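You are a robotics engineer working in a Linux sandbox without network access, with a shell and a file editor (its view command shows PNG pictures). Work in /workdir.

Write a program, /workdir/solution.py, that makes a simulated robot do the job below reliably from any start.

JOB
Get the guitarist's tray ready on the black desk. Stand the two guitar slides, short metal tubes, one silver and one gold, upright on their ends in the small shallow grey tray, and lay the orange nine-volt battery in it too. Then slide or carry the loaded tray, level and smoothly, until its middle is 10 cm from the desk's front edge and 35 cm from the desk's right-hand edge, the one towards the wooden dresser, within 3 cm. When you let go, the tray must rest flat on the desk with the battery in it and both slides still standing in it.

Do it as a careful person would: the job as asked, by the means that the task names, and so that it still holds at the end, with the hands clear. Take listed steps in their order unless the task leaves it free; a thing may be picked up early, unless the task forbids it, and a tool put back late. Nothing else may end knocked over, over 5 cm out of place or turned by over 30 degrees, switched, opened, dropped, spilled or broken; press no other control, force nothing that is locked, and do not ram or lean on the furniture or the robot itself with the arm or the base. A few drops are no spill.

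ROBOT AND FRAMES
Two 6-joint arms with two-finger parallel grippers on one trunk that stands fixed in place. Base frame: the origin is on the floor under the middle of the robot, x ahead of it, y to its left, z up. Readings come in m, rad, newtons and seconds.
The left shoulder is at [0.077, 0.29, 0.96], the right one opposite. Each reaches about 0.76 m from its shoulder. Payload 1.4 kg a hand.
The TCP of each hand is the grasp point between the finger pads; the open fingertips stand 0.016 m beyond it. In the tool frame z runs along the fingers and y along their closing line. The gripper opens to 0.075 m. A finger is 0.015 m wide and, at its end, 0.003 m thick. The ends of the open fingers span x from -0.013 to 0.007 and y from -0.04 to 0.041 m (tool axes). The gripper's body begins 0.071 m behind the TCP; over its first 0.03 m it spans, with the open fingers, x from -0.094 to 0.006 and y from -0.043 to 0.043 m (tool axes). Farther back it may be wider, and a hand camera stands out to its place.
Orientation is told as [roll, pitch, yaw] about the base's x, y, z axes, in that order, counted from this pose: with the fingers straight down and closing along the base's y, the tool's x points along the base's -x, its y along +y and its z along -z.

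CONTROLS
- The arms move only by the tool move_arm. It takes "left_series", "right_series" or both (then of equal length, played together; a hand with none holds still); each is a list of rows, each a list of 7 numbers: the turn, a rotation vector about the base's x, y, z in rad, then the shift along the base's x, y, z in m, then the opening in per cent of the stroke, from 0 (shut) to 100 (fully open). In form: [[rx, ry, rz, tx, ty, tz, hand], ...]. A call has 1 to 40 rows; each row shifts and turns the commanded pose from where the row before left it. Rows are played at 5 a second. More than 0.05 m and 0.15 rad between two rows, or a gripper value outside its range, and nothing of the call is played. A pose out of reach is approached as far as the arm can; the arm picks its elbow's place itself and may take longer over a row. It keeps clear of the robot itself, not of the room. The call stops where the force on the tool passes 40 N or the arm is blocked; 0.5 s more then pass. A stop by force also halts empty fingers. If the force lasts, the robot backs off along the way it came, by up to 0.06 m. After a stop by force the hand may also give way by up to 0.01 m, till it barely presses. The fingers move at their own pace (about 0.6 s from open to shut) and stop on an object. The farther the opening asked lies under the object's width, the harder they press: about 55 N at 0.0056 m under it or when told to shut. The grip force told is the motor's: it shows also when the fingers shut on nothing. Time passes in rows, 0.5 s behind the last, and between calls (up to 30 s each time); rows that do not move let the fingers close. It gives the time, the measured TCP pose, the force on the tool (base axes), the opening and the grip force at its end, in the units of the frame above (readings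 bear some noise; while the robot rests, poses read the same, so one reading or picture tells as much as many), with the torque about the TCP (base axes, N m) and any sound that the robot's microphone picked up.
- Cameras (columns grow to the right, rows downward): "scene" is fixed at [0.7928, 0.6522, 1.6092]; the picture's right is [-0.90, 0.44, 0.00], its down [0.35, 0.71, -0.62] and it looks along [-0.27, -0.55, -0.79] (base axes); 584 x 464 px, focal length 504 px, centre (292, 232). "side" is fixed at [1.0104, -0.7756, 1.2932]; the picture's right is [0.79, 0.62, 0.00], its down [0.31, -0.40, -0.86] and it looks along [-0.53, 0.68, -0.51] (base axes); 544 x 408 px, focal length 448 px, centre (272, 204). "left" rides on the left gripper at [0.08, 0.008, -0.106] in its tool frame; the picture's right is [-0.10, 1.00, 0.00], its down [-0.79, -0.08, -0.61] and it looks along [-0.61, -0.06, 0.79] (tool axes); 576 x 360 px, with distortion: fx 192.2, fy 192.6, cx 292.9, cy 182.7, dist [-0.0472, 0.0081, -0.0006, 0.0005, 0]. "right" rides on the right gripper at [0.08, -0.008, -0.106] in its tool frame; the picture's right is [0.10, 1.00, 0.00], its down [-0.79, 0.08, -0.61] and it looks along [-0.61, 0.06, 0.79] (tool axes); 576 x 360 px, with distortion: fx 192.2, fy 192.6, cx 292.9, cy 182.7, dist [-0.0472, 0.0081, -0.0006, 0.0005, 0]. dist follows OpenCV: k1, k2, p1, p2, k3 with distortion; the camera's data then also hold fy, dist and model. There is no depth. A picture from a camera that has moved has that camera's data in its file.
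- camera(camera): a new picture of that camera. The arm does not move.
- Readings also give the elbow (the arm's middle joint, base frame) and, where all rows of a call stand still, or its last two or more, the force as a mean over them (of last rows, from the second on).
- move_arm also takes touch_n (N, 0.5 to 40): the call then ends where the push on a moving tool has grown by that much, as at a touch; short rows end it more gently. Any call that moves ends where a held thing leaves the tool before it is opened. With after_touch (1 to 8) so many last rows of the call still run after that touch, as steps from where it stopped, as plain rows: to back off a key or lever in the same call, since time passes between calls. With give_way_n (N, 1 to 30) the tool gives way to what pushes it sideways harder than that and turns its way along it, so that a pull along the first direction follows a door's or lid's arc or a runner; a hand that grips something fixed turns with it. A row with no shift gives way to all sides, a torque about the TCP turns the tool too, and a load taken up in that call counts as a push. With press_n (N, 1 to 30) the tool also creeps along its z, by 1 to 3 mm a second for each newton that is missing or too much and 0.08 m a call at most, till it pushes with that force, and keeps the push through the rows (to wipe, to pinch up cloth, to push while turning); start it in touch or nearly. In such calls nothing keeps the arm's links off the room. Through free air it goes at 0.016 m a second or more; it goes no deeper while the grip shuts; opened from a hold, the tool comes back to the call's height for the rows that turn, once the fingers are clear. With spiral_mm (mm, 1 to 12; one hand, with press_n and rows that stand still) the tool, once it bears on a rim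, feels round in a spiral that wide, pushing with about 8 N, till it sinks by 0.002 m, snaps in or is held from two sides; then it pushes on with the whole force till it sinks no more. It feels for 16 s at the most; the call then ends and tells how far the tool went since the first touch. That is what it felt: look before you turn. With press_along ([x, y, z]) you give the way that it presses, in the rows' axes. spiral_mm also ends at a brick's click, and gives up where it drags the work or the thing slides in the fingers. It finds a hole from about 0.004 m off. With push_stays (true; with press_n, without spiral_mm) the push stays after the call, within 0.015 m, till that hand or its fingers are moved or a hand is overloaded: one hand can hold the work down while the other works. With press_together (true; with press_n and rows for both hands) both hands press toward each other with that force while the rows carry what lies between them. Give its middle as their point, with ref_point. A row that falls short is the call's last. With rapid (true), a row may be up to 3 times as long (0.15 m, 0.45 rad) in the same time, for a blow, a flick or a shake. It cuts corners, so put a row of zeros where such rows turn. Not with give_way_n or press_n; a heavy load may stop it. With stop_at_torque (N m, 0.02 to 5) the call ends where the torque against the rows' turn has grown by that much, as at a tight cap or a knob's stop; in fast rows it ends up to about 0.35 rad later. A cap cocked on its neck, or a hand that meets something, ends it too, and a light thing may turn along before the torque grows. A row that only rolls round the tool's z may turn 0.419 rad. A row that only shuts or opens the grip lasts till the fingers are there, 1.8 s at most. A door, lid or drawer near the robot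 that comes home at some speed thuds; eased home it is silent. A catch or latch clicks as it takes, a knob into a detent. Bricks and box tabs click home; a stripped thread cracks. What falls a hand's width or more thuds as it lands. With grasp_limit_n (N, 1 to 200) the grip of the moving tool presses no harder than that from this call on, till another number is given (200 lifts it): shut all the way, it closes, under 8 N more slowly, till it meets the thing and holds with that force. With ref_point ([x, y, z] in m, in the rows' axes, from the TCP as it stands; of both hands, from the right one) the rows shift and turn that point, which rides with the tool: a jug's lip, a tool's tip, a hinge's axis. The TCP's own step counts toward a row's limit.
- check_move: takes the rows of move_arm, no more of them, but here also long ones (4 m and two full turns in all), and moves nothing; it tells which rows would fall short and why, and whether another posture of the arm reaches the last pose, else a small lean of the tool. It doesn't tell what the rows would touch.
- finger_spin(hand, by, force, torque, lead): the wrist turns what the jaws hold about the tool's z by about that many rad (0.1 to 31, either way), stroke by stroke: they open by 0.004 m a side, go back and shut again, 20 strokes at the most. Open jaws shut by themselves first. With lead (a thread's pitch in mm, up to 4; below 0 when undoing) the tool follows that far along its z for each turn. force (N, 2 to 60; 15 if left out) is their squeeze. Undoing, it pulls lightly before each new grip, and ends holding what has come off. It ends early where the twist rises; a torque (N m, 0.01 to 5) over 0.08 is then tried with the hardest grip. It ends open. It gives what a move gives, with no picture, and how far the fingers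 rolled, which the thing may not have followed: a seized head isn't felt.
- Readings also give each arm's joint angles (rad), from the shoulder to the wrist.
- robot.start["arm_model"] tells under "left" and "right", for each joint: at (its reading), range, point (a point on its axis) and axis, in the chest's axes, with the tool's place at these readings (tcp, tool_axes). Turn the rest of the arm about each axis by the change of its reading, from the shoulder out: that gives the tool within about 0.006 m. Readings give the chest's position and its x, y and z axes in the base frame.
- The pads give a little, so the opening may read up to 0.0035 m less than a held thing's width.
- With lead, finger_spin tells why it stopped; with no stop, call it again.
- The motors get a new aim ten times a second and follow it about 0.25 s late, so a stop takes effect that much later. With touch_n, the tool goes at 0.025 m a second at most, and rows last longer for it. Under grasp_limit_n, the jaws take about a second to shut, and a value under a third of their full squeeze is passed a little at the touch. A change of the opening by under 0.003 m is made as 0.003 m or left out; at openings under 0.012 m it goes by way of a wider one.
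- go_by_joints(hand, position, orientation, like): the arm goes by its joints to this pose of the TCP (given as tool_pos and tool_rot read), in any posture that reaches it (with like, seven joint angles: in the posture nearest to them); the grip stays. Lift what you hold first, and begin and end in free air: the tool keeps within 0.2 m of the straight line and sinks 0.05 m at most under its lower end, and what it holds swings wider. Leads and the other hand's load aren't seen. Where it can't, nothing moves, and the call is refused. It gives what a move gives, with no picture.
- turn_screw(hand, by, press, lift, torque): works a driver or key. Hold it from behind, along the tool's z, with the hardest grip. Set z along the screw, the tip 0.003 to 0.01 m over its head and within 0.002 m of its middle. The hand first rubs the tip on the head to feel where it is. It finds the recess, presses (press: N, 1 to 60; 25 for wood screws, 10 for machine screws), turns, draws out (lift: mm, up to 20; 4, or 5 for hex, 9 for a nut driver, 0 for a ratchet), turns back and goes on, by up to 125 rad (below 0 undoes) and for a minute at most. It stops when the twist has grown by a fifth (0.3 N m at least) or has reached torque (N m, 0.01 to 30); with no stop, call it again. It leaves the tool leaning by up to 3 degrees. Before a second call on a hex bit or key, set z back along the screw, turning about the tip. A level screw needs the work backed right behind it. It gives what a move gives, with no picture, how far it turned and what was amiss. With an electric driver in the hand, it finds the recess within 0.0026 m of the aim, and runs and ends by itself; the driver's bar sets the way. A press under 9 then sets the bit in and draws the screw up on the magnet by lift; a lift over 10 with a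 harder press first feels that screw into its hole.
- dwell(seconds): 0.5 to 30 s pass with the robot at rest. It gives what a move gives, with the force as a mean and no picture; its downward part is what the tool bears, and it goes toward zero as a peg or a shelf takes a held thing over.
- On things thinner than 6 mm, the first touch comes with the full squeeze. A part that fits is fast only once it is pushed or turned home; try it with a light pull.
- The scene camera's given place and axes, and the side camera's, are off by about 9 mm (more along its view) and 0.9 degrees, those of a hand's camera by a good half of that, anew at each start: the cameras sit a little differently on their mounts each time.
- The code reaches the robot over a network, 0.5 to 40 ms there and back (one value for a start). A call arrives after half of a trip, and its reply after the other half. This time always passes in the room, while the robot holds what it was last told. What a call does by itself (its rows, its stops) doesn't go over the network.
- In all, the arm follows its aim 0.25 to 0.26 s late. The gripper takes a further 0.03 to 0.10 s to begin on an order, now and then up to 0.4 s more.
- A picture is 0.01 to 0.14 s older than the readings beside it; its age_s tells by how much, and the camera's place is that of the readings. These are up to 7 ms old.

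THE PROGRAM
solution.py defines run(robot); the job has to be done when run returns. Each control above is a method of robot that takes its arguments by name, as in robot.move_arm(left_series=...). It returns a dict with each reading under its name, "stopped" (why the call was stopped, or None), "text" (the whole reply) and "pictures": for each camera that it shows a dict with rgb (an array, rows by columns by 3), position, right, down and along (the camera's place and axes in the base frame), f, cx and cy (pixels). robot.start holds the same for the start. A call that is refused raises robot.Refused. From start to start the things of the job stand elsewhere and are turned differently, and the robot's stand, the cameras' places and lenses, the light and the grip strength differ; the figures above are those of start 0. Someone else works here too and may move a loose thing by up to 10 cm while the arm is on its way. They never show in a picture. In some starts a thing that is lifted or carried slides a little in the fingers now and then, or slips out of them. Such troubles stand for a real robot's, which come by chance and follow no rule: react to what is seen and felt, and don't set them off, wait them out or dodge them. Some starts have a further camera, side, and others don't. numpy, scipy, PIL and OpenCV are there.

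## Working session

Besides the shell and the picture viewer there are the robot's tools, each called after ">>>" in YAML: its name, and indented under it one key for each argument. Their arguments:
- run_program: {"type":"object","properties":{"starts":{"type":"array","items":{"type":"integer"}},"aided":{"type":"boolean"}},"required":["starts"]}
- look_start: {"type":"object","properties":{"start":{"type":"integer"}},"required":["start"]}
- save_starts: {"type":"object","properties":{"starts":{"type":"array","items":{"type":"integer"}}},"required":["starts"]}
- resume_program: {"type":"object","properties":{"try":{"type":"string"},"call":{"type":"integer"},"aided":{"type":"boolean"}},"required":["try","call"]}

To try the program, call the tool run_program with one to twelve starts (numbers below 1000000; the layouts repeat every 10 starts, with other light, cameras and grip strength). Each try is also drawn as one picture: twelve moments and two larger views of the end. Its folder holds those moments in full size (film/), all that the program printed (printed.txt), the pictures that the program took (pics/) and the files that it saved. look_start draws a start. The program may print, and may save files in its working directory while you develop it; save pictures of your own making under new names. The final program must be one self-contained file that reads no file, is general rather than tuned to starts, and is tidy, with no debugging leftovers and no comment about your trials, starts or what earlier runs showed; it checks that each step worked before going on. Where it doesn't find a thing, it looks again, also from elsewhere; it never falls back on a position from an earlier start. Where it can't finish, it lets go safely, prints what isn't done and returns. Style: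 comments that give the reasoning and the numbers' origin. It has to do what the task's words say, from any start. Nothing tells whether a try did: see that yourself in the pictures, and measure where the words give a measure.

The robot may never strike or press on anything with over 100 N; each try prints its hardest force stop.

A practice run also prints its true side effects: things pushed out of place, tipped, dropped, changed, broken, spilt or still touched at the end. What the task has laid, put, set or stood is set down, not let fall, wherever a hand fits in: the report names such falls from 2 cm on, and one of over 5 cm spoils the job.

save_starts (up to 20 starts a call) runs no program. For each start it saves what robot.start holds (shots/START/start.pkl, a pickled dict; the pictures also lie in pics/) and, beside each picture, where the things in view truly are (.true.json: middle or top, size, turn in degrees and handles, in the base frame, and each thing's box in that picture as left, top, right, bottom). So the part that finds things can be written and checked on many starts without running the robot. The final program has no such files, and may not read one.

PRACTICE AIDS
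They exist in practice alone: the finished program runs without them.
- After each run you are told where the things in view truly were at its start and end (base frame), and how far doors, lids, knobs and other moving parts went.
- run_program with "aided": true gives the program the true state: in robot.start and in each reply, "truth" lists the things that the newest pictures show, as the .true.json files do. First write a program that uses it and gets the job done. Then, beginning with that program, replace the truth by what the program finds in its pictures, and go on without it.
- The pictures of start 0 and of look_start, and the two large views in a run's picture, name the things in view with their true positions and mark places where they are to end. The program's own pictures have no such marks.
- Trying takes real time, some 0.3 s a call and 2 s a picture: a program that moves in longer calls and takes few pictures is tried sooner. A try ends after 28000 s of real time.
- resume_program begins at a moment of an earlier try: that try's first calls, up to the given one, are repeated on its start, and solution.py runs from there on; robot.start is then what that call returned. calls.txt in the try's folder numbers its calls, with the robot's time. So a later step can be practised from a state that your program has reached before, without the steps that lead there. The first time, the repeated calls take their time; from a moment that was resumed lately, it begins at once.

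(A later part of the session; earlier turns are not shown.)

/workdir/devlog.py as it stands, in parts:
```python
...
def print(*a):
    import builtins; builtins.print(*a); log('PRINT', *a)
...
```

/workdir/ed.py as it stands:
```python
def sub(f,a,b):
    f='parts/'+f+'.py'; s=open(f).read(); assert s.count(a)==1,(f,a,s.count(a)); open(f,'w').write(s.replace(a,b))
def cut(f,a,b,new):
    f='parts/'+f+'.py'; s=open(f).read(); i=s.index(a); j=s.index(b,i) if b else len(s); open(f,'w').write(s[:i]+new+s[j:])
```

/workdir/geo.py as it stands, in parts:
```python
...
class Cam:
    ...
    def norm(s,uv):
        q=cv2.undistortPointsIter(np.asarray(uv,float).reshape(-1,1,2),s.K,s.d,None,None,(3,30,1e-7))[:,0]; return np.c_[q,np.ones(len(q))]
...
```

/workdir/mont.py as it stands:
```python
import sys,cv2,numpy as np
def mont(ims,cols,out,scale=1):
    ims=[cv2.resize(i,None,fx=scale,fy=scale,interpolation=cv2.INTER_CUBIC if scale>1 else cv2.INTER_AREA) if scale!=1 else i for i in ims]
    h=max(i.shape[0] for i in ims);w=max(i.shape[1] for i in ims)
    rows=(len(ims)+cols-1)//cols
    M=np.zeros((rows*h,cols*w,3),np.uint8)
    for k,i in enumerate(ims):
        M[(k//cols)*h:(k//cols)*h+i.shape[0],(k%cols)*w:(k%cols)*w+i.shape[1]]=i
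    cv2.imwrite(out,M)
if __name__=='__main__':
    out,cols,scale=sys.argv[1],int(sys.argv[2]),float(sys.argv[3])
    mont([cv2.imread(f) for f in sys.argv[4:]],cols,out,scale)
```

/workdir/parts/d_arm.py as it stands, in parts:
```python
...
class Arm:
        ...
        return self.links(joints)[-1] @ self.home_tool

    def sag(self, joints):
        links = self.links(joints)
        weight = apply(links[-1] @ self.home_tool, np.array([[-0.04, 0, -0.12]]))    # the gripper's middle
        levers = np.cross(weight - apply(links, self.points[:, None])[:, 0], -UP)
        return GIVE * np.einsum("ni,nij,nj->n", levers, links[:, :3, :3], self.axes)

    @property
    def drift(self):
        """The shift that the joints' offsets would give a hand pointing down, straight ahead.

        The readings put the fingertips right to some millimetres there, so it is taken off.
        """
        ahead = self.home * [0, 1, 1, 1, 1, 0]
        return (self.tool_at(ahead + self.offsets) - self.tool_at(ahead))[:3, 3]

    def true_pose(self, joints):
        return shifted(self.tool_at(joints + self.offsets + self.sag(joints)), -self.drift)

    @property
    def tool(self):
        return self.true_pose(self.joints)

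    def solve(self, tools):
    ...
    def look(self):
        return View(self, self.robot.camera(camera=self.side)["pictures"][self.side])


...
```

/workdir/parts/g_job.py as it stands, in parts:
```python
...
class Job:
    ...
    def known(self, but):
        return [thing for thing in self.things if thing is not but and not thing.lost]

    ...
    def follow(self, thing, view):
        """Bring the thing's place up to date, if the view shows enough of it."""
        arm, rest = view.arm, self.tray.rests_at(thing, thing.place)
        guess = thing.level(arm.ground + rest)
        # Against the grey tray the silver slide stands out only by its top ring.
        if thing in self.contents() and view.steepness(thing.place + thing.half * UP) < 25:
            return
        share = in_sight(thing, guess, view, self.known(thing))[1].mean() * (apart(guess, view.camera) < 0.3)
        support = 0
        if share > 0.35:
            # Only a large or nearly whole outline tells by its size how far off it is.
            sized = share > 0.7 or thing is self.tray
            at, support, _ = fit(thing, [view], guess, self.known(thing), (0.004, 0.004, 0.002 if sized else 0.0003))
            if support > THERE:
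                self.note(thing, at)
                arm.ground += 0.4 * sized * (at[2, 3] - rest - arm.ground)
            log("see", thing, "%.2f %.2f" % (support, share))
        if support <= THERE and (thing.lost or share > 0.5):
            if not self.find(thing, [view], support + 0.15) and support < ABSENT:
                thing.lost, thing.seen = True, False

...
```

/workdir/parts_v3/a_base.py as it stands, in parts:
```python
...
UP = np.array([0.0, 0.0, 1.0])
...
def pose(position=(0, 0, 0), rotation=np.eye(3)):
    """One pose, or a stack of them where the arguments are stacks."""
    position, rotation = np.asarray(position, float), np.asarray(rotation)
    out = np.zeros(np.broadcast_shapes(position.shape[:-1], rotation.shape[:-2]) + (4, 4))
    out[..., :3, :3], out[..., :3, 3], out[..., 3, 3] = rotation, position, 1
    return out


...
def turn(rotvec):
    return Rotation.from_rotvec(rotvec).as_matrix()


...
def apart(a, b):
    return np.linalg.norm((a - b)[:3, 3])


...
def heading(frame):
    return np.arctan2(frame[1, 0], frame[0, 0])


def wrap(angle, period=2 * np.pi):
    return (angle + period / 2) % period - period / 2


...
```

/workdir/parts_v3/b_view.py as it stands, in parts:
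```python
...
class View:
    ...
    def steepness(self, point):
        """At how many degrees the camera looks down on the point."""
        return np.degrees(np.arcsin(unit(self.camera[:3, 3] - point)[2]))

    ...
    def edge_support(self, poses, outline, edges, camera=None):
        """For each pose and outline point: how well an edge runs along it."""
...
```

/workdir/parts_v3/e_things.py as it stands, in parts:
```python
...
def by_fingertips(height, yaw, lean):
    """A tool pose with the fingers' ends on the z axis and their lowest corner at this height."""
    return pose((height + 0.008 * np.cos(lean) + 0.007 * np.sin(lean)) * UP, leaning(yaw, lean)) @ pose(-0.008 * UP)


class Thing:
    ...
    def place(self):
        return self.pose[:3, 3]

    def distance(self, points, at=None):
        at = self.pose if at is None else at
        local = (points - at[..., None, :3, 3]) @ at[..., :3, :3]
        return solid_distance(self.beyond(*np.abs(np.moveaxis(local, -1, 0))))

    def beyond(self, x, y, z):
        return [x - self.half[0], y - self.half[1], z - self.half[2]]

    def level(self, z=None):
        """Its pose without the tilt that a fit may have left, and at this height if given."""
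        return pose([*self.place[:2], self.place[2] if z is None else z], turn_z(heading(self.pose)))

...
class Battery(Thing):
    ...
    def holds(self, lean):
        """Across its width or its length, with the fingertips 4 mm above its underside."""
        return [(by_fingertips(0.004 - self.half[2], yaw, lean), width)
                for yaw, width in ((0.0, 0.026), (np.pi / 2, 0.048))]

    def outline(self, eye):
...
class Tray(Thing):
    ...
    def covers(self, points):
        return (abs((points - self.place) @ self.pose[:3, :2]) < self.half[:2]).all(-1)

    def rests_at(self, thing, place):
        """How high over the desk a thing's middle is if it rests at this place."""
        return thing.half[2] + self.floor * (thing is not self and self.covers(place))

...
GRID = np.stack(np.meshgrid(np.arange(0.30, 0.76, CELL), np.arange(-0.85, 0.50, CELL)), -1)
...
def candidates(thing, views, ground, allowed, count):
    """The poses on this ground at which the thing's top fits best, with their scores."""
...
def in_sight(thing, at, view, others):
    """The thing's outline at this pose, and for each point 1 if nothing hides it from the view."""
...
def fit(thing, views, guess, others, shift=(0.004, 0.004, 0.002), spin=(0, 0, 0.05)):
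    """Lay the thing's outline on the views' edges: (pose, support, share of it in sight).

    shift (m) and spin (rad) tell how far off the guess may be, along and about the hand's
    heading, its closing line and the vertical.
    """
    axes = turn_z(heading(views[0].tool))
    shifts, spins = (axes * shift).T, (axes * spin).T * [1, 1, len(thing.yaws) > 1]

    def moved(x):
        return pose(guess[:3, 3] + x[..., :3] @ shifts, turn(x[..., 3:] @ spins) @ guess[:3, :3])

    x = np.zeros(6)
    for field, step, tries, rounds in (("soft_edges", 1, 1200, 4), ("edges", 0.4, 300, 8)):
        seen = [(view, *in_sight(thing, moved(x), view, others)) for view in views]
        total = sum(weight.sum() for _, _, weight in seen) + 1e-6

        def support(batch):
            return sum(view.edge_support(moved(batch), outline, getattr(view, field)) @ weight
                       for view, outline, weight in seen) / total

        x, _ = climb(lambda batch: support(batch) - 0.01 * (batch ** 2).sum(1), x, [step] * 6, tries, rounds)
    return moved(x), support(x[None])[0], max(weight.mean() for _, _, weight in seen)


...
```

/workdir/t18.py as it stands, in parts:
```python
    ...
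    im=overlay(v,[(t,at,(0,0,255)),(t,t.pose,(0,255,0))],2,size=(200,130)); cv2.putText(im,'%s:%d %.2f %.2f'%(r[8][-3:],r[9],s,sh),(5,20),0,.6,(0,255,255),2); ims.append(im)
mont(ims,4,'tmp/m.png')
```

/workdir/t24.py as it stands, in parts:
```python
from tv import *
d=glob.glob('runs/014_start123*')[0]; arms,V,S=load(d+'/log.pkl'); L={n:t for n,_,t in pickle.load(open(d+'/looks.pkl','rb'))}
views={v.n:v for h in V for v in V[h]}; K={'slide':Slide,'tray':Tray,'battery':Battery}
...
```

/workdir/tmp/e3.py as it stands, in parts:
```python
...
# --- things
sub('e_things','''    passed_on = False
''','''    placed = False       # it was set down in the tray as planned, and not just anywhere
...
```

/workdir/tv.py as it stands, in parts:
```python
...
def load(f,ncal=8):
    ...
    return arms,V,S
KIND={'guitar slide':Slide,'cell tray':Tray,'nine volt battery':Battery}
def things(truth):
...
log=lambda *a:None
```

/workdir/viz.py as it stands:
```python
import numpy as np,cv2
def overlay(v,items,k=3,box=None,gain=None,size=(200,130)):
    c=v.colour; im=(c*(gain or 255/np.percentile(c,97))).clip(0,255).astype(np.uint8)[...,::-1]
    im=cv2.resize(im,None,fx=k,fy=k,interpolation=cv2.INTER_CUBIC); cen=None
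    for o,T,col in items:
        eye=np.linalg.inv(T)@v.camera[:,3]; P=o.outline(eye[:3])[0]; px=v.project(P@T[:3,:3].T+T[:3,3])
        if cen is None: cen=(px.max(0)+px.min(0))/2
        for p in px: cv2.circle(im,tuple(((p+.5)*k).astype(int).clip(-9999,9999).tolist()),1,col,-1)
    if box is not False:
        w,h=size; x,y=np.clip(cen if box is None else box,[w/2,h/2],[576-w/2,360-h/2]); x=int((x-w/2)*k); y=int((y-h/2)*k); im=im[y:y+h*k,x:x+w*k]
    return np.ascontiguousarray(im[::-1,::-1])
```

```bash
cd /workdir && python3 - <<'E'
from ed import *
sub('g_job','''        share = in_sight(thing, guess, view, self.known(thing))[1].mean() * (apart(guess, view.camera) < 0.3)
''','''        # From 0.3 m on a pixel is over 1.5 mm: enough to find a thing again, but no gain on a nearer look.
        near = apart(guess, view.camera) < (0.3 if thing.seen else 0.42)
        share = near * in_sight(thing, guess, view, self.known(thing))[1].mean()
''')
E
python3 ev.py 010 011 012 013 | cut -c1-330
```

```text
010_start0 194 [37 70s] > the slide has moved
010_start11 161 
010_start14 136 
010_start5 157 
011_start10 195 
011_start12 168 
011_start13 145 
011_start15 151 
011_start16 142 
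011_start17 157 103 moved battery [ 39. -72.   0.] tilt 0; [104 161s] > the battery has moved
011_start18 150 112 held battery dz -9 tilt 3 z 0.791 w 25.1
011_start19 180 106 STOP stopped in row 5 (left hand): the held thing left the tool; the comman; 106 held battery dz -34 tilt 0 z 0.768 w 0.0; 107 held battery dz -44 tilt 0 z 0.768 w 0.0; 108 held battery dz -58 tilt 0 z 0.768 w 0.0; [106 161s] > the left arm was stopped: stopped in row 5 (left hand): the held thing left the to
012_start100 170 
012_start101 199 [123 193s] > the tray is no longer where it was
012_start102 157 
012_start103 176 
012_start104 137 
012_start105 172 111 moved battery [-24. -85.   0.] tilt 0; [112 165s] > the battery has moved
012_start106 241 59 held r slide dz 4 tilt 7 z 0.808 w 24.2; 61 held r slide dz 1 tilt 8 z 0.791 w 24.2; 62 held r slide dz -1 tilt 8 z 0.791 w 24.2; 63 held r slide dz 0 tilt 9 z 0.791 w 24.2; 64 held r slide dz 0 tilt 9 z 0.791 w 24.2; 87 moved r slide [  2. -10.   0.] tilt 1; 89 moved r slide [ 2. -5.  0.] tilt 1; 91 moved r 
012_start107 154 [42 77s] > the slide has slid in the fingers; [113 178s] > the slide has moved
012_start108 146 112 held battery dz -7 tilt 0 z 0.792 w 25.3
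012_start109 221 76 held r slide dz -26 tilt 10 z 0.787 w 23.4; 78 held r slide dz -1 tilt 10 z 0.788 w 23.4; 79 held r slide dz -0 tilt 10 z 0.794 w 23.4; 81 held r slide dz -0 tilt 10 z 0.805 w 23.4; 83 held r slide dz 4 tilt 16 z 0.806 w 23.4; 84 held r slide dz 1 tilt 17 z 0.81 w 23.4; 86 held r slide dz -0 tilt 14 z 0.787 w
013_start101 149 
013_start106 162 
013_start109 177 109 STOP stopped in row 14 (left hand): the held thing left the tool; the comma; 109 held battery dz -30 tilt 0 z 0.768 w 3.5; [109 170s] > the left arm was stopped: stopped in row 14 (left hand): the held thing left the tool; the commanded pose is now the measured one
013_start110 180 
013_start116 174 114 STOP stopped in row 34 (left hand): the held thing left the tool; the comma; 114 held battery dz -29 tilt 0 z 0.768 w 0.0; 115 held battery dz -43 tilt 0 z 0.768 w 0.0; 116 held battery dz -59 tilt 0 z 0.768 w 0.0; [114 178s] > the left arm was stopped: stopped in row 34 (left hand): the held thing left the 
013_start126 206 48 held r slide dz -19 tilt 1 z 0.79 w 23.8; 69 held r slide dz -21 tilt 2 z 0.785 w 23.8; [49 82s] > the slide has slid in the fingers; [71 112s] > the slide has slid in the fingers
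```

```bash
cd /workdir && python3 - <<'E'
from ed import *
sub('e_things','''    @property
    def foot(self):
        """Points round its bottom edge."""
''','''    @property
    def tipped(self):
        """With one edge on the tray's rim, the battery is 12 degrees or more off the level."""
        return self.pose[2, 2] < np.cos(np.radians(9))

    @property
    def foot(self):
        """Points round its bottom edge."""
''')
sub('e_things','''        """Across its width or its length, with the fingertips 4 mm above its underside."""
        return [(by_fingertips(0.004 - self.half[2], yaw, lean), width)
                for yaw, width in ((0.0, 0.026), (np.pi / 2, 0.048))]
''','''        """Across its width or its length. The fingertips stay 3 to 4 mm over what it lies on."""
        return [(by_fingertips(0.004 + 0.003 * self.tipped - self.half[2], yaw, lean), width)
                for yaw, width in ((0.0, 0.026), (np.pi / 2, 0.048))]
''')
sub('e_things','''    def beyond(self, x, y, z):
        """Of the walls alone."""
''','''    def props_up(self, thing, poses):
        """These level poses of a flat thing, but tipped to its heavier side where it lies across a wall."""
        local = (np.linalg.inv(self.level()) @ poses)[..., :3, 3]
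        outside = abs(local[..., :2]) - self.half[:2] + self.wall / 2
        off = outside.max(-1, keepdims=True)       # from the nearest wall to the thing's middle
        outward = (np.sign(local[..., :2]) * (outside == off)) @ self.level()[:3, :2].T
        extent = abs(outward[..., None, :] @ poses[..., :3, :2]) @ thing.half[:2]
        step = (self.half[2] + thing.half[2] - local[..., 2:]) * (abs(off) < extent - 0.001)
        slope = np.clip(step / (extent + abs(off)), 0, 0.7)
        return pose(poses[..., :3, 3] + extent * slope * UP,
                    turn(np.arcsin(slope) * np.sign(off) * np.cross(UP, outward)) @ poses[..., :3, :3])

    def beyond(self, x, y, z):
        """Of the walls alone."""
''')
sub('e_things','''        return pose(guess[:3, 3] + x[..., :3] @ shifts, turn(x[..., 3:] @ spins) @ guess[:3, :3])
''','''        poses = pose(guess[:3, 3] + x[..., :3] @ shifts, turn(x[..., 3:] @ spins) @ guess[:3, :3])
        return tray.props_up(thing, poses) if tray and isinstance(thing, Battery) else poses
''')
sub('e_things','''    shifts, spins = (axes * shift).T, (axes * spin).T * [1, 1, len(thing.yaws) > 1]
''','''    shifts, spins = (axes * shift).T, (axes * spin).T * [1, 1, len(thing.yaws) > 1]
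    tray = next((other for other in others if isinstance(other, Tray)), None)
''')
E
cat > t25.py <<'E'
# python3 t25.py RUN n... : battery fits with props_up, from candidates
from tv import *
from viz import overlay
from mont import mont
ims=[]
for arg in sys.argv[1:]:
  run,ns=arg.split(':')
  d=glob.glob(f'runs/{run}*')[0]; arms,V,S=load(d+'/log.pkl'); L={n:t for n,_,t in pickle.load(open(d+'/looks.pkl','rb'))}
  views={v.n:v for h in V for v in V[h]}; K={'slide':Slide,'tray':Tray,'battery':Battery}
  for n in map(int,ns.split(',')):
    v=views[n]; T=[]
    for k,p,lost in L[n]: t=K[k](); t.pose=p; t.lost=lost; T.append(t)
    tray,b=T[0],T[3]; ground=tray.place[2]-0.007
    tr=[t for t in v.truth if t['name']=='nine volt battery'][0]; tt=[t for t in v.truth if t['name']=='cell tray'][0]
    off=tray.place-tt['centre']
    print(run,n,'truth',(1e3*(np.array(tr['centre'])-tt['centre'])).round(),tr['yaw'],tr['tilt'])
    best=None
    for sh,sp in (((.004,.004,.002),(0,0,.05)),((.007,.007,.002),(0,0,.15)),((.007,.007,.002),(.05,.05,.15))):
        res=[]
        for g,s in candidates(b,[v],ground,np.linalg.norm(GRID-tr['centre'][:2],axis=2)<0.05,4):
            g[2,3]=ground+tray.rests_at(b,g[:3,3])
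            at,sup,share=fit(b,[v],g,T[:3],sh,sp); res.append((sup,share,at))
        res.sort(key=lambda r:-r[0])
        print('   ',' | '.join('%.2f %.2f err%s y%.0f t%.0f'%(s,h,(1e3*(at[:3,3]-off-tr['centre'])).round(),np.degrees(wrap(heading(at),np.pi)),np.degrees(np.arccos(min(at[2,2],1)))) for s,h,at in res[:3]))
    im=overlay(v,[(b,res[0][2],(0,255,0))],2,box=(290,135),size=(310,210)); cv2.putText(im,str(n),(5,20),0,.7,(0,255,255),2); ims.append(im)
mont(ims,3,'tmp/m.png')
E
awk '/FAULT/{f=1} f' runs/014_start112/dev.txt | grep "battery" | head -8;  awk '/FAULT/{f=1} f' runs/014_start113/dev.txt | grep battery | head -6; awk '/FAULT/{f=1} f' runs/014_start133/dev.txt | grep battery | head -5
```

```text
[126 198s] PRINT the battery has slipped from the fingers
[130 203s] see battery(514 -144 767|145) err(8 -7 -11) tilt 15 0.86 0.98
[133 211s] see battery(509 -135 771|140) err(3 2 -7) tilt 15 0.81 0.96
[133 211s] transfer battery direct -0.9 pick -0.9 put 6.2 right
[137 220s] see battery(509 -142 769|145) err(3 -5 -9) tilt 15 1.02 0.93
[141 224s] see battery(509 -141 770|146) err(3 -4 -8) tilt 15 0.96 0.93
[143 226s] see battery(511 -141 769|146) err(5 -4 -9) tilt 15 0.99 0.88
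[144 228s] grip battery(511 -141 769|146) err(7 -2 -11) tilt 12 width 25.3
[122 178s] PRINT the battery has slipped from the fingers
[126 184s] see battery(553 43 788|-19) err(4 -29 20) tilt 0 0.32 0.95
[126 184s] find battery(549 70 762|-0) err(0 -2 -6) tilt 0 True 1.20 1
[126 184s] transfer battery direct -0.6 pick 1.0 put 5.4 left
[129 191s] see battery(550 73 763|0) err(1 1 -5) tilt 0 1.42 0.93
[133 194s] see battery(549 72 764|1) err(-0 -0 -4) tilt 0 1.36 0.93
[114 171s] PRINT the battery has slipped from the fingers
[118 177s] see battery(550 36 768|-4) err(1 -2 -4) tilt 0 1.41 0.74
[138 208s] see battery(544 -180 762|-3) err(5 3 -10) tilt 0 1.33 0.83
[140 210s] see battery(543 -181 762|-3) err(4 2 -10) tilt 0 1.18 0.98
```

```bash
cd /workdir && python3 t25.py 014_start123:126,143,147,177 014_start112:130,133,137 014_start113:126 014_start133:118
```

```text
014_start123 126 truth [-12.  46.  11.] 173.0 22
    0.86 0.85 err[10. -7. -9.] y-10 t0 | 0.48 0.98 err[ -6. -26.  -1.] y-10 t15 | 0.47 0.98 err[-24.  -8.   4.] y-89 t36
    1.15 0.76 err[ 1.  0. -1.] y-8 t21 | 0.50 0.98 err[-26.  -5.   3.] y-90 t25 | 0.48 0.98 err[ -6. -26.  -1.] y-10 t15
    1.15 0.81 err[ 1.  0. -1.] y-8 t22 | 0.61 0.98 err[ -2. -29.  -2.] y-13 t21 | 0.47 0.98 err[-25.  -8.   4.] y90 t35
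014_start123 143 truth [-12.  46.  11.] 173.0 22
    1.10 1.00 err[-5.  3. -0.] y-7 t23 | 1.09 1.00 err[-6.  3.  0.] y-4 t20 | 0.51 0.83 err[ -9. -35.   1.] y2 t12
    1.10 1.00 err[-5.  4. -0.] y-6 t23 | 1.10 1.00 err[-5.  3. -0.] y-6 t22 | 0.57 0.93 err[ -9. -35.   1.] y1 t12
    1.12 1.00 err[-6.  3.  0.] y-6 t19 | 1.12 1.00 err[-5.  4. -0.] y-6 t22 | 0.77 0.94 err[-16.   3.   1.] y4 t25
014_start123 147 truth [-12.  46.  11.] 173.0 22
    0.91 0.87 err[-5. -0. -1.] y-10 t19 | 0.89 0.76 err[ 1. -5. -7.] y-12 t0 | 0.54 0.96 err[-14. -28.   1.] y-13 t18
    0.91 0.87 err[-4. -0. -1.] y-10 t21 | 0.91 0.87 err[-4. -0. -1.] y-10 t20 | 0.55 0.96 err[-14. -28.   1.] y-13 t18
    0.93 0.89 err[-5. -0. -1.] y-10 t19 | 0.93 0.87 err[-5. -0. -1.] y-10 t19 | 0.55 0.96 err[-14. -28.   1.] y-13 t18
014_start123 177 truth [-12.  46.  11.] 173.0 22
    1.06 1.00 err[-5.  3. -0.] y-7 t22 | 0.76 0.83 err[ 41. -22.  -1.] y87 t44 | 0.67 0.98 err[-13.   1.   1.] y0 t17
    1.06 1.00 err[-5.  4.  0.] y-6 t21 | 1.06 1.00 err[-5.  4. -0.] y-5 t22 | 0.72 0.98 err[ 48. -23.   4.] y90 t36
    1.08 0.94 err[-5.  3. -0.] y-6 t21 | 1.08 1.00 err[-6.  3.  0.] y-5 t20 | 0.70 0.96 err[ 49. -23.   4.] y89 t36
014_start112 130 truth [-7. 43. 11.] 147.0 15
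    1.33 0.98 err[ 1. -1. -0.] y-34 t15 | 0.72 0.95 err[ -6. -30.  -2.] y-36 t15 | 0.64 0.98 err[-2. 10.  2.] y48 t15
    1.33 0.98 err[ 1. -1. -0.] y-33 t15 | 0.71 0.93 err[ -6. -31.  -2.] y-36 t15 | 0.67 0.98 err[-2. 12.  2.] y56 t17
    1.30 1.00 err[ 1. -1. -0.] y-33 t15 | 0.68 0.85 err[ -5. -30.  -1.] y-34 t13 | 0.67 0.98 err[-2. 12.  2.] y56 t17
014_start112 133 truth [-7. 43. 11.] 147.0 15
    1.15 0.98 err[ 0.  0. -1.] y-35 t16 | 0.83 0.61 err[ -8. -41.  -1.] y9 t14 | 0.67 0.61 err[ 36. -34.   1.] y89 t25
    1.15 0.98 err[ 0. -0. -1.] y-34 t16 | 0.85 0.67 err[ 43. -29.   4.] y87 t41 | 0.83 0.63 err[ -8. -41.  -1.] y9 t14
    1.15 0.98 err[ 0.  0. -1.] y-34 t16 | 0.87 0.67 err[ 43. -30.   4.] y87 t41 | 0.83 0.61 err[ -8. -41.  -1.] y9 t14
014_start112 137 truth [-7. 43. 11.] 147.0 15
    1.10 0.91 err[ 4. -5. -7.] y-35 t0 | 0.65 0.95 err[-7.  6.  2.] y-37 t12 | 0.38 0.61 err[-16.  -2.  -7.] y-89 t0
    1.18 0.94 err[ 2. -1. -0.] y-34 t13 | 1.17 0.96 err[ 2. -1. -0.] y-34 t13 | 0.45 0.78 err[-16.  -2.  -7.] y-89 t0
    1.18 0.91 err[ 3. -4. -5.] y-35 t5 | 1.14 0.98 err[ 2. -1. -0.] y-34 t14 | 0.50 0.59 err[-17.   2.  -7.] y88 t1
014_start113 126 truth [-6. 77.  1.] -179.0 0
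    1.20 1.00 err[1. 3. 1.] y-0 t0 | 1.19 1.00 err[-0.  3.  2.] y-0 t0 | 0.81 1.00 err[14.  2. -3.] y1 t0
    1.20 1.00 err[1. 3. 1.] y-0 t0 | 1.20 1.00 err[0. 3. 1.] y-0 t0 | 1.20 1.00 err[1. 3. 0.] y-0 t0
    1.20 1.00 err[1. 3. 0.] y-0 t0 | 1.20 1.00 err[0. 3. 1.] y-0 t0 | 1.20 1.00 err[ 2.  2. -0.] y-0 t1
014_start133 118 truth [-6. 43.  5.] 177.0 0
    1.41 0.89 err[ 1. -0. -0.] y-3 t0 | 1.41 0.89 err[-1. -0.  1.] y-4 t0 | 0.68 0.98 err[-30.  -5.  10.] y-90 t35
    1.41 0.89 err[ 0. -0. -0.] y-4 t0 | 1.41 0.89 err[-1. -0.  1.] y-4 t0 | 0.68 0.98 err[-30.  -5.  10.] y-90 t35
    1.41 0.89 err[-1. -0.  1.] y-4 t1 | 1.41 0.89 err[ 1. -0. -0.] y-4 t1 | 0.75 0.95 err[-31.  -8.  10.] y89 t34
```

View /workdir/tmp/m.png

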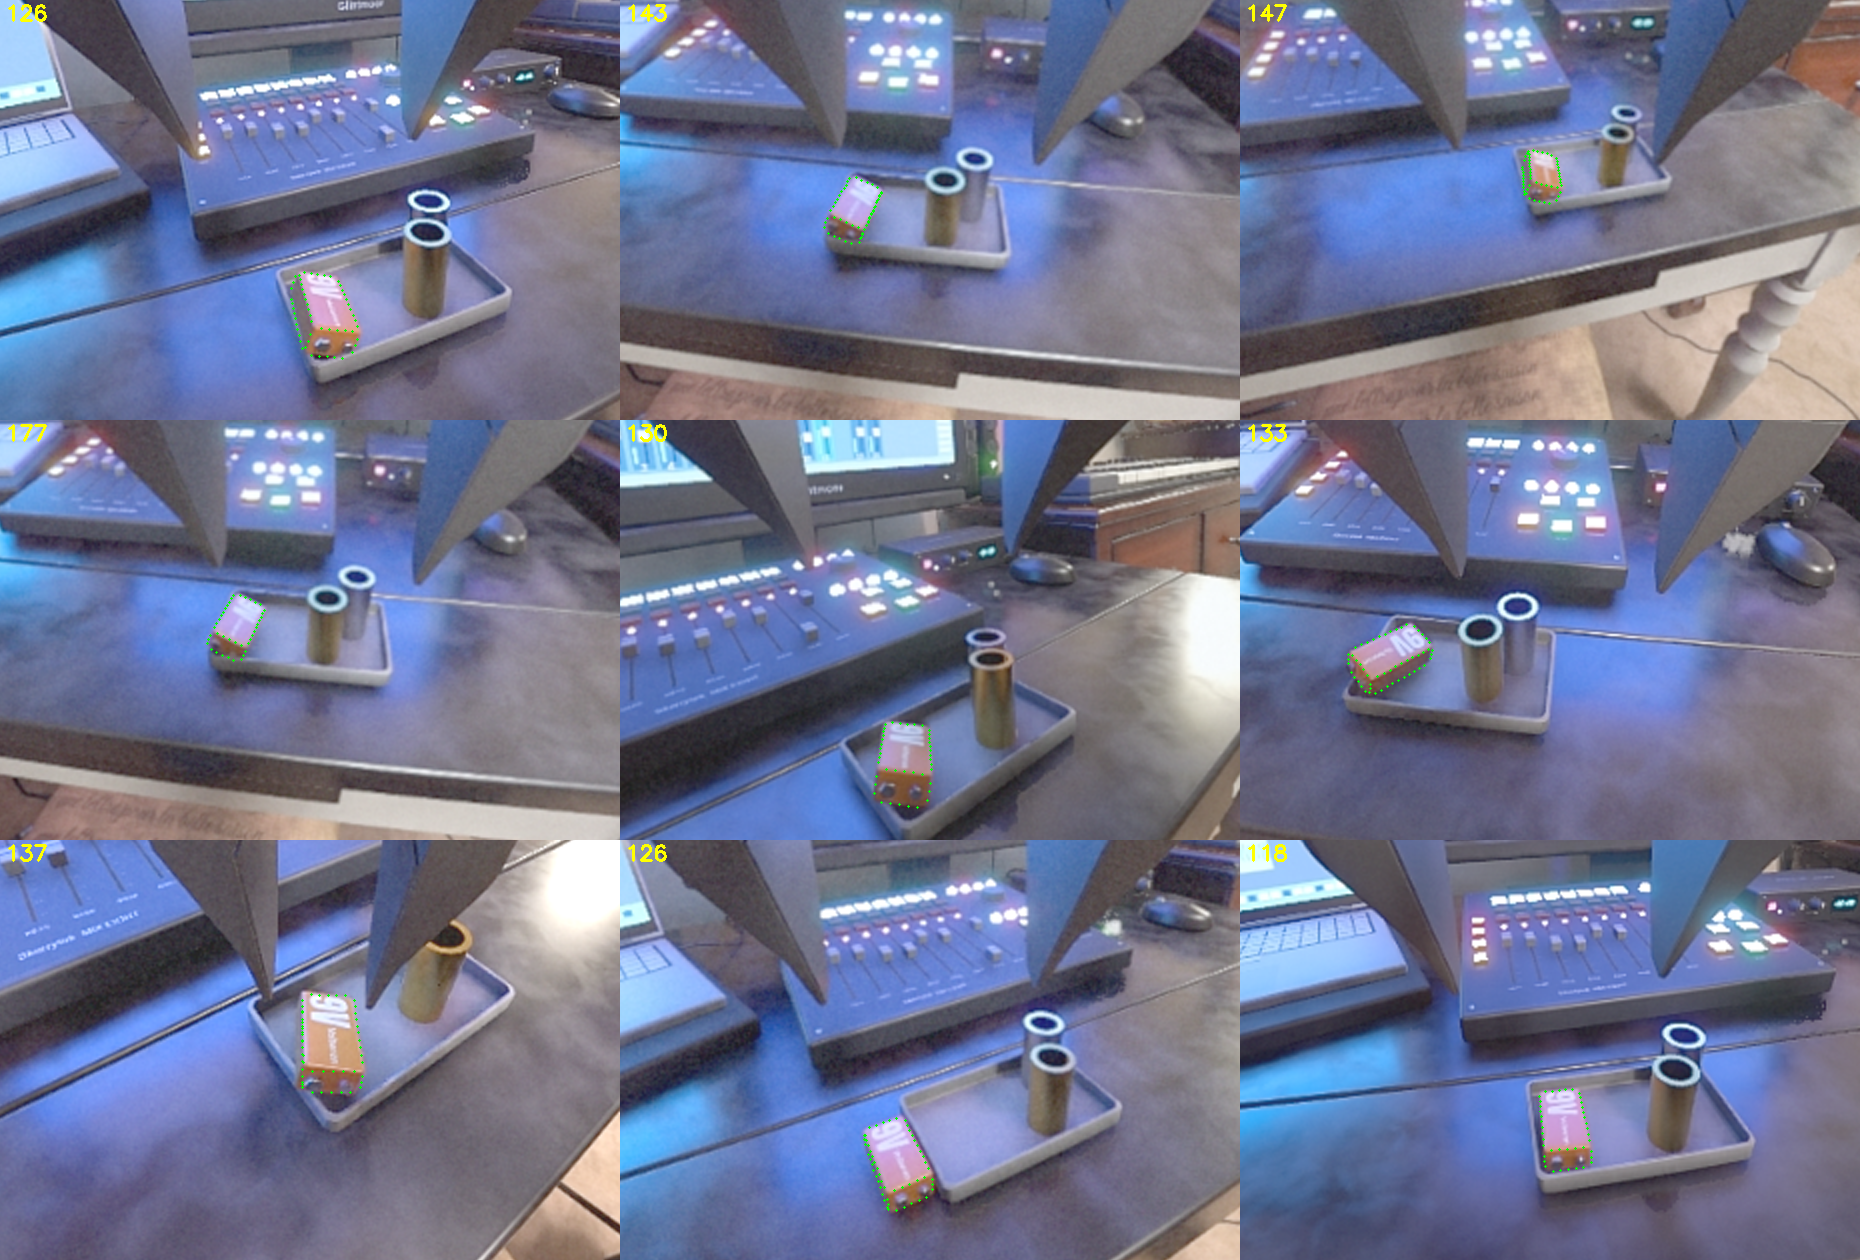

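```bash
cd /workdir && cat > t26.py <<'E'
# false finds of the battery in/near a tray that does not hold it; true supports where it does
from tv import *
K={'slide':Slide,'tray':Tray,'battery':Battery}; out=[]
for d in sorted(glob.glob('runs/01[23]_start*'))[int(sys.argv[1])::2]:
    arms,V,S=load(d+'/log.pkl'); L={n:t for n,_,t in pickle.load(open(d+'/looks.pkl','rb'))}
    views=[v for h in V for v in V[h] if v.n in L]
    for v in views[::2]:
        T=[]
        for k,p,lost in L[v.n]: t=K[k](); t.pose=p; t.lost=lost; T.append(t)
        tray,b=T[0],T[3]; ground=tray.place[2]-0.007
        if tray.lost or apart(tray.pose,v.camera)>0.42 or b.place[2]>ground+0.018: continue
        best=(0,0,0,0); true=0
        for g,s in candidates(b,[v],ground,np.linalg.norm(GRID-tray.place[:2],axis=2)<0.09,4):
            g[2,3]=ground+tray.rests_at(b,g[:3,3])
            if v.steepness(g[:3,3]+b.half*UP)<15 or in_sight(b,g,v,T[:3])[1].mean()<.7: continue
            at,sup,share=fit(b,[v],g,T[:3],(.007,.007,.002),(0,0,.15))
            if share<.7: continue
            if apart(at,b.pose)>0.015: best=max(best,(sup,share,np.degrees(np.arccos(min(1,at[2,2]))),v.steepness(g[:3,3])))
            elif sup>true: true=sup; tt=np.degrees(np.arccos(min(1,at[2,2])))
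        out.append((d[5:],v.n,best,true,tt if true else 0,tray.covers(b.place)))
pickle.dump(out,open(f'tmp/t26_{sys.argv[1]}.pkl','wb'))
E
(OMP_NUM_THREADS=1 python3 t26.py 0 & OMP_NUM_THREADS=1 python3 t26.py 1; wait); python3 - <<'E'
import pickle,numpy as np
o=pickle.load(open('/workdir/tmp/t26_0.pkl','rb'))+pickle.load(open('/workdir/tmp/t26_1.pkl','rb'))
f=[x for x in o if x[2][0]>0]; print(len(o),len(f),np.percentile([x[2][0] for x in f],[50,90,95,99,100]).round(2))
for x in sorted(f,key=lambda x:-x[2][0])[:14]: print(x[0],x[1],np.round(x[2],2),x[5])
t=[x for x in o if x[3]>0]; print(len(t),np.round(sorted(x[3] for x in t),2),[round(x[4]) for x in t if x[4]>1])
E
```

```text
254 171 [0.67 0.82 0.87 1.03 1.09]
012_start108 46 [ 1.09  1.   41.98 47.84] False
012_start100 101 [ 1.07  0.72 44.43 34.39] False
013_start101 48 [ 1.02  0.7  37.09 33.09] False
012_start102 91 [ 1.    1.   34.89 31.16] False
012_start102 87 [ 0.98  1.   32.3  37.  ] False
012_start109 46 [ 0.95  0.81  0.   33.44] False
012_start107 61 [ 0.94  0.71 31.81 40.95] False
012_start101 50 [ 0.92  0.74 38.39 35.24] False
012_start107 44 [ 0.88  1.   44.43 48.64] False
012_start108 78 [ 0.87  0.94 44.43 45.28] False
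012_start107 48 [ 0.86  0.83 44.43 41.02] False
013_start110 105 [ 0.85  0.81  0.   22.78] False
012_start108 37 [ 0.84  0.77 44.3  37.79] False
012_start105 47 [ 0.83  0.74 43.34 45.73] False
45 [0.95 0.99 1.04 1.07 1.07 1.08 1.09 1.1  1.11 1.13 1.14 1.14 1.15 1.15
 1.16 1.16 1.16 1.17 1.18 1.18 1.18 1.19 1.19 1.19 1.19 1.2  1.21 1.22
 1.23 1.23 1.24 1.24 1.25 1.27 1.29 1.3  1.31 1.31 1.31 1.31 1.31 1.33
 1.34 1.4  1.44] []
```

```bash
cd /workdir && cat > t27.py <<'E'
from tv import *
from viz import overlay
from mont import mont
K={'slide':Slide,'tray':Tray,'battery':Battery}; ims=[]
for arg in sys.argv[1:]:
    run,n=arg.split(':'); n=int(n)
    d=glob.glob(f'runs/{run}*')[0]; arms,V,S=load(d+'/log.pkl'); L={n:t for n,_,t in pickle.load(open(d+'/looks.pkl','rb'))}
    v=[v for h in V for v in V[h] if v.n==n][0]; T=[]
    for k,p,lost in L[v.n]: t=K[k](); t.pose=p; t.lost=lost; T.append(t)
    tray,b=T[0],T[3]; ground=tray.place[2]-0.007; res=[]
    for g,s in candidates(b,[v],ground,np.linalg.norm(GRID-tray.place[:2],axis=2)<0.09,4):
        g[2,3]=ground+tray.rests_at(b,g[:3,3])
        at,sup,share=fit(b,[v],g,T[:3],(.007,.007,.002),(0,0,.15))
        if share>.7: res.append((sup,at))
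    sup,at=max(res,key=lambda r:r[0])
    im=overlay(v,[(b,at,(0,0,255))],2,box=(290,135),size=(310,210)); cv2.putText(im,'%s %.2f'%(arg,sup),(5,20),0,.7,(0,255,255),2); ims.append(im)
mont(ims,3,'tmp/m.png')
E
python3 t27.py 012_start108:46 012_start100:101 012_start102:91 012_start109:46 012_start107:44 013_start110:105
```

```text
(no output)
```

View /workdir/tmp/m.png

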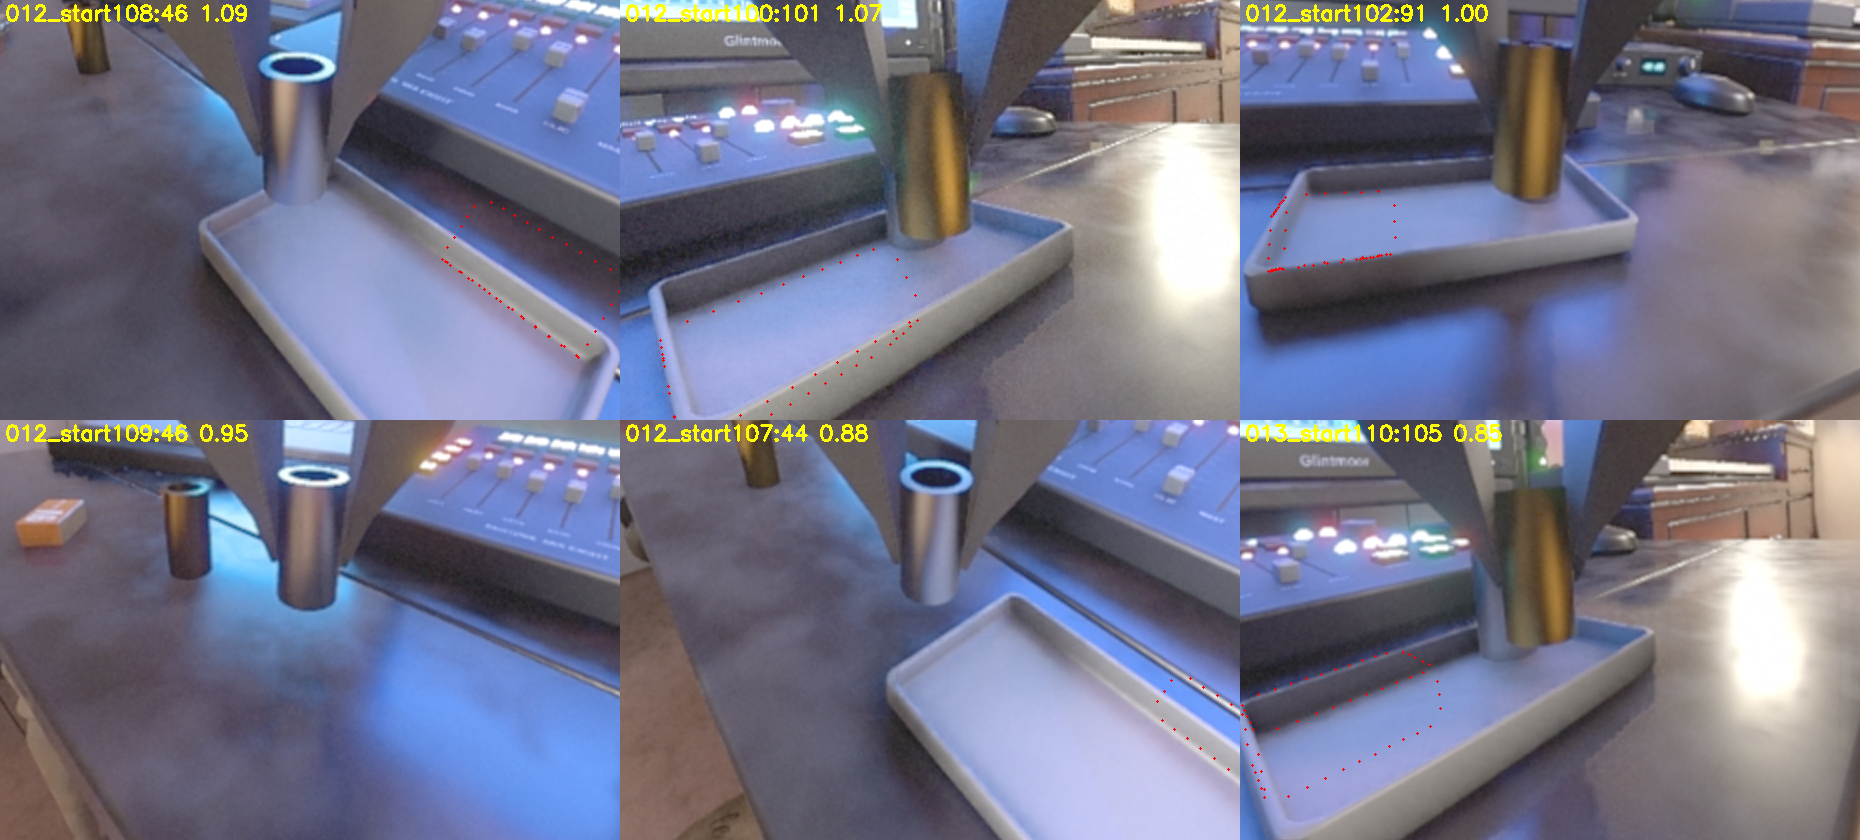

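```bash
cd /workdir && cat > t26.py <<'E'
# false finds of battery / slides anywhere; coverage as a discriminator
from tv import *
K={'slide':Slide,'tray':Tray,'battery':Battery}; out=[]
def cover(thing,at,v,others):
    o,w=in_sight(thing,at,v,others); s=v.edge_support(at[None],o,v.edges)[0]
    return [(s>t)@w/w.sum() for t in (0.2,0.4)]+[np.minimum(s,1)@w/w.sum()]
for d in sorted(glob.glob('runs/01[23]_start*'))[int(sys.argv[1])::2]:
    if '012_start106' in d: continue
    arms,V,S=load(d+'/log.pkl'); L={n:t for n,_,t in pickle.load(open(d+'/looks.pkl','rb'))}
    views=[v for h in V for v in V[h] if v.n in L]
    for v in views[1::3]:
      T=[]
      for k,p,lost in L[v.n]: t=K[k](); t.pose=p; t.lost=lost; T.append(t)
      tray=T[0]; ground=tray.place[2]-0.007
      if any(t.lost for t in T): continue
      for b in (T[1+v.n%2],T[3]):
        if b.place[2]>ground+b.half[2]+0.01: continue
        O=[t for t in T if t is not b]
        allowed=(abs(GRID[...,0]-tray.place[0])<0.09)
        pts=np.dstack([GRID,np.full(GRID.shape[:2],ground+.01)])
        for o in O[1:]: allowed&=o.distance(pts)>0.009
        for g,s in candidates(b,[v],ground,allowed,5):
            g[2,3]=ground+tray.rests_at(b,g[:3,3])
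            if v.steepness(g[:3,3]+b.half*UP)<15 or in_sight(b,g,v,O)[1].mean()<.7: continue
            at,sup,share=fit(b,[v],g,O,*([(.007,.007,.002),(0,0,.15)] if b is T[3] else []))
            if share<.7 or sup<.7: continue
            e=apart(at,b.pose)
            if e<0.006 or e>0.02: out.append((d[5:],v.n,b.name,e<0.006,sup,*cover(b,at,v,O),np.degrees(np.arccos(min(1,at[2,2])))))
pickle.dump(out,open(f'tmp/t26_{sys.argv[1]}.pkl','wb'))
E
(OMP_NUM_THREADS=1 python3 t26.py 0 & OMP_NUM_THREADS=1 python3 t26.py 1; wait); python3 - <<'E'
import pickle,numpy as np
o=pickle.load(open('/workdir/tmp/t26_0.pkl','rb'))+pickle.load(open('/workdir/tmp/t26_1.pkl','rb'))
for k in('slide','battery'):
  for tr in(True,False):
    a=np.array([x[4:] for x in o if x[2]==k and x[3]==tr and x[4]>.8]); 
    print(k,tr,len(a)); 
    if len(a): print(np.percentile(a[:,:4],[0,2,5,10,50,90,95,100],axis=0).T.round(2))
for x in sorted([x for x in o if not x[3] and x[4]>.8],key=lambda x:-x[6])[:10]: print(x[:3],np.round(x[4:],2))
E
```

```text
slide True 46
[[0.8  0.88 0.9  0.95 1.15 1.33 1.35 1.47]
 [0.82 0.86 0.87 0.88 0.95 0.98 1.   1.  ]
 [0.74 0.78 0.82 0.83 0.93 0.96 0.97 0.98]
 [0.68 0.7  0.73 0.78 0.87 0.92 0.93 0.97]]
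slide False 0
battery True 83
[[0.97 1.03 1.05 1.1  1.21 1.35 1.4  1.43]
 [0.85 0.9  0.92 0.93 1.   1.   1.   1.  ]
 [0.83 0.85 0.86 0.91 0.98 1.   1.   1.  ]
 [0.76 0.8  0.83 0.84 0.93 0.97 0.99 1.  ]]
battery False 29
[[0.8  0.8  0.8  0.81 0.9  1.08 1.1  1.16]
 [0.6  0.64 0.68 0.7  0.74 0.87 0.91 0.97]
 [0.55 0.55 0.56 0.57 0.67 0.83 0.86 0.95]
 [0.38 0.46 0.54 0.55 0.63 0.8  0.81 0.88]]
('012_start100', 101, 'battery') [ 1.07  0.97  0.95  0.88 44.43]
('012_start108', 44, 'battery') [1.16 0.86 0.86 0.82 0.  ]
('012_start102', 87, 'battery') [ 0.98  0.86  0.86  0.77 32.3 ]
('013_start110', 105, 'battery') [ 0.81  0.93  0.82  0.72 18.82]
('012_start105', 109, 'battery') [ 0.84  0.82  0.82  0.7  34.65]
('012_start105', 109, 'battery') [ 0.84  0.82  0.82  0.7  34.65]
('013_start116', 89, 'battery') [ 0.86  0.89  0.81  0.7  44.43]
('012_start102', 94, 'battery') [ 1.1   0.85  0.81  0.8  33.09]
('012_start102', 94, 'battery') [ 1.1   0.85  0.81  0.8  33.11]
('012_start104', 127, 'battery') [ 0.89  0.8   0.78  0.72 22.27]
```

```bash
cd /workdir && for k in battery slide tray; do echo $k $(cat runs/01[0-4]*/dev.txt | grep "find $k" | grep True | awk '{print $(NF-1)}' | sort -n | tr '\n' ' '); done; cat runs/01[0-4]*/dev.txt | grep "find " | grep -v " 16$" | cut -c1-110 | grep -v "tilt 22" | head -40
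```

```text
battery 0.87 0.88 0.89 0.90 0.94 1.05 1.07 1.10 1.15 1.16 1.17 1.18 1.19 1.19 1.20 1.20 1.20 1.21 1.27 1.28 1.28 1.28 1.28 1.28 1.29 1.29 1.30 1.30 1.31 1.31 1.34 1.36 1.38 1.42 1.42 1.43 1.44 1.47 1.49 1.53
slide 0.88 0.97 1.02 1.09 1.09 1.11 1.11 1.11 1.13 1.13 1.13 1.14 1.14 1.15 1.18 1.19 1.20 1.20 1.20 1.21 1.22 1.22 1.22 1.23 1.25 1.25 1.27 1.27 1.27 1.27 1.29 1.29 1.29 1.30 1.30 1.31 1.31 1.32 1.33 1.34 1.35 1.35 1.36 1.36 1.37 1.38 1.39 1.40 1.41 1.41 1.42 1.43 1.43 1.43 1.43 1.43 1.44 1.44 1.45 1.46 1.46 1.47 1.47 1.48 1.51 1.52 1.57 1.58 1.59
tray 0.78 0.91 0.93 0.94 0.96 0.98 0.99 1.00 1.00 1.01 1.03 1.05 1.05 1.05 1.06 1.07 1.07 1.07 1.07 1.08 1.08 1.08 1.09 1.09 1.09 1.09 1.11 1.11 1.12 1.16 1.20 1.20 1.22
[37 70s] find slide(588 65 777|0) err(12 16 -8) tilt 0 True 1.09 1
[41 75s] find slide(559 174 781|0) err(1 2 -4) tilt 0 True 1.02 1
[45 82s] find slide(559 174 781|0) err(1 2 -4) tilt 0 False 0.84 1
[59 93s] find slide(559 173 783|0) err(1 1 -2) tilt 0 False 0.82 1
[115 154s] find slide(574 -154 787|39) err(-5 -5 -2) tilt 0 False 0.80 1
[118 157s] find slide(575 -155 787|39) err(-4 -6 -2) tilt 0 False 0.85 1
[141 186s] find battery(557 108 765|96) err(-2 -6 -3) tilt 0 False 0.81 1
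[153 201s] find slide(548 -151 784|-42) err(-0 -14 -5) tilt 0 False 0.82 1
[160 208s] find slide(553 -150 785|-42) err(5 -13 -4) tilt 0 False 0.82 1
[185 243s] find slide(580 -150 788|37) err(1 -1 -1) tilt 0 False 0.80 1
[193 257s] find slide(576 -275 787|0) err(0 -1 -2) tilt 0 True 1.20 1
[50 88s] find slide(502 133 783|0) err(-1 5 -2) tilt 0 False 0.80 1
[79 128s] find slide(523 -184 785|42) err(-7 -7 -4) tilt 0 False 0.80 1
[115 179s] find slide(525 -185 785|42) err(-5 -8 -4) tilt 0 False 0.80 1
[115 179s] find slide(498 -169 784|-48) err(-4 -9 -5) tilt 0 False 0.80 1
[117 182s] find tray(511 -145 762|90) err(-7 -7 -5) tilt 0 False 0.81 1
[117 182s] find slide?(525 -185 785|42) err(-5 -8 -4) tilt 0 False 0.80 1
[117 182s] find slide(498 -169 784|-48) err(-4 -9 -5) tilt 0 False 0.82 1
[119 185s] find slide?(525 -185 785|42) err(-5 -8 -4) tilt 0 False 0.80 1
[124 189s] find slide?(525 -185 785|42) err(-5 -8 -4) tilt 0 False 0.80 1
[127 192s] find slide?(525 -185 785|42) err(-5 -8 -4) tilt 0 False 0.80 1
[132 196s] find slide?(525 -185 785|42) err(-5 -8 -4) tilt 0 False 0.80 1
[141 207s] find slide?(525 -185 785|42) err(-6 -8 -4) tilt 0 False 0.81 1
[69 109s] find slide(524 -42 788|-47) err(-0 1 -1) tilt 0 False 0.85 1
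[71 110s] find slide(523 -43 788|-48) err(-1 0 -1) tilt 0 False 0.82 1
[73 112s] find slide(524 -43 787|-47) err(0 -0 -2) tilt 0 False 0.80 1
[76 116s] find slide(524 -47 787|-48) err(0 -4 -2) tilt 0 False 0.80 1
[100 146s] find slide(498 -28 788|-36) err(3 -2 -1) tilt 0 False 0.85 1
[84 125s] find slide(502 -182 785|47) err(-5 -8 -4) tilt 0 False 0.80 1
[123 173s] find slide(504 -181 786|48) err(-3 -6 -3) tilt 0 False 0.80 1
[125 175s] find slide?(504 -181 786|48) err(-3 -6 -3) tilt 0 False 0.80 1
[127 177s] find slide?(504 -181 786|48) err(-3 -6 -3) tilt 0 False 0.80 1
[130 179s] find slide?(504 -181 786|48) err(-3 -6 -3) tilt 0 False 0.80 1
[112 149s] find slide(575 -155 785|35) err(-2 -3 -4) tilt 0 False 0.80 1
[93 138s] find slide(527 -224 784|47) err(3 -3 -5) tilt 0 False 0.80 1
[95 141s] find slide(528 -223 783|47) err(4 -2 -6) tilt 0 False 0.80 1
[133 196s] find slide(503 -201 786|-30) err(5 -2 -3) tilt 0 False 0.87 1
[80 121s] find slide(568 -43 787|-36) err(-1 -4 -2) tilt 0 False 0.82 1
[110 164s] find slide(571 -40 786|-35) err(2 -1 -3) tilt 0 False 0.80 1
[112 166s] find slide(572 -43 785|-36) err(3 -4 -4) tilt 0 False 0.80 1
```

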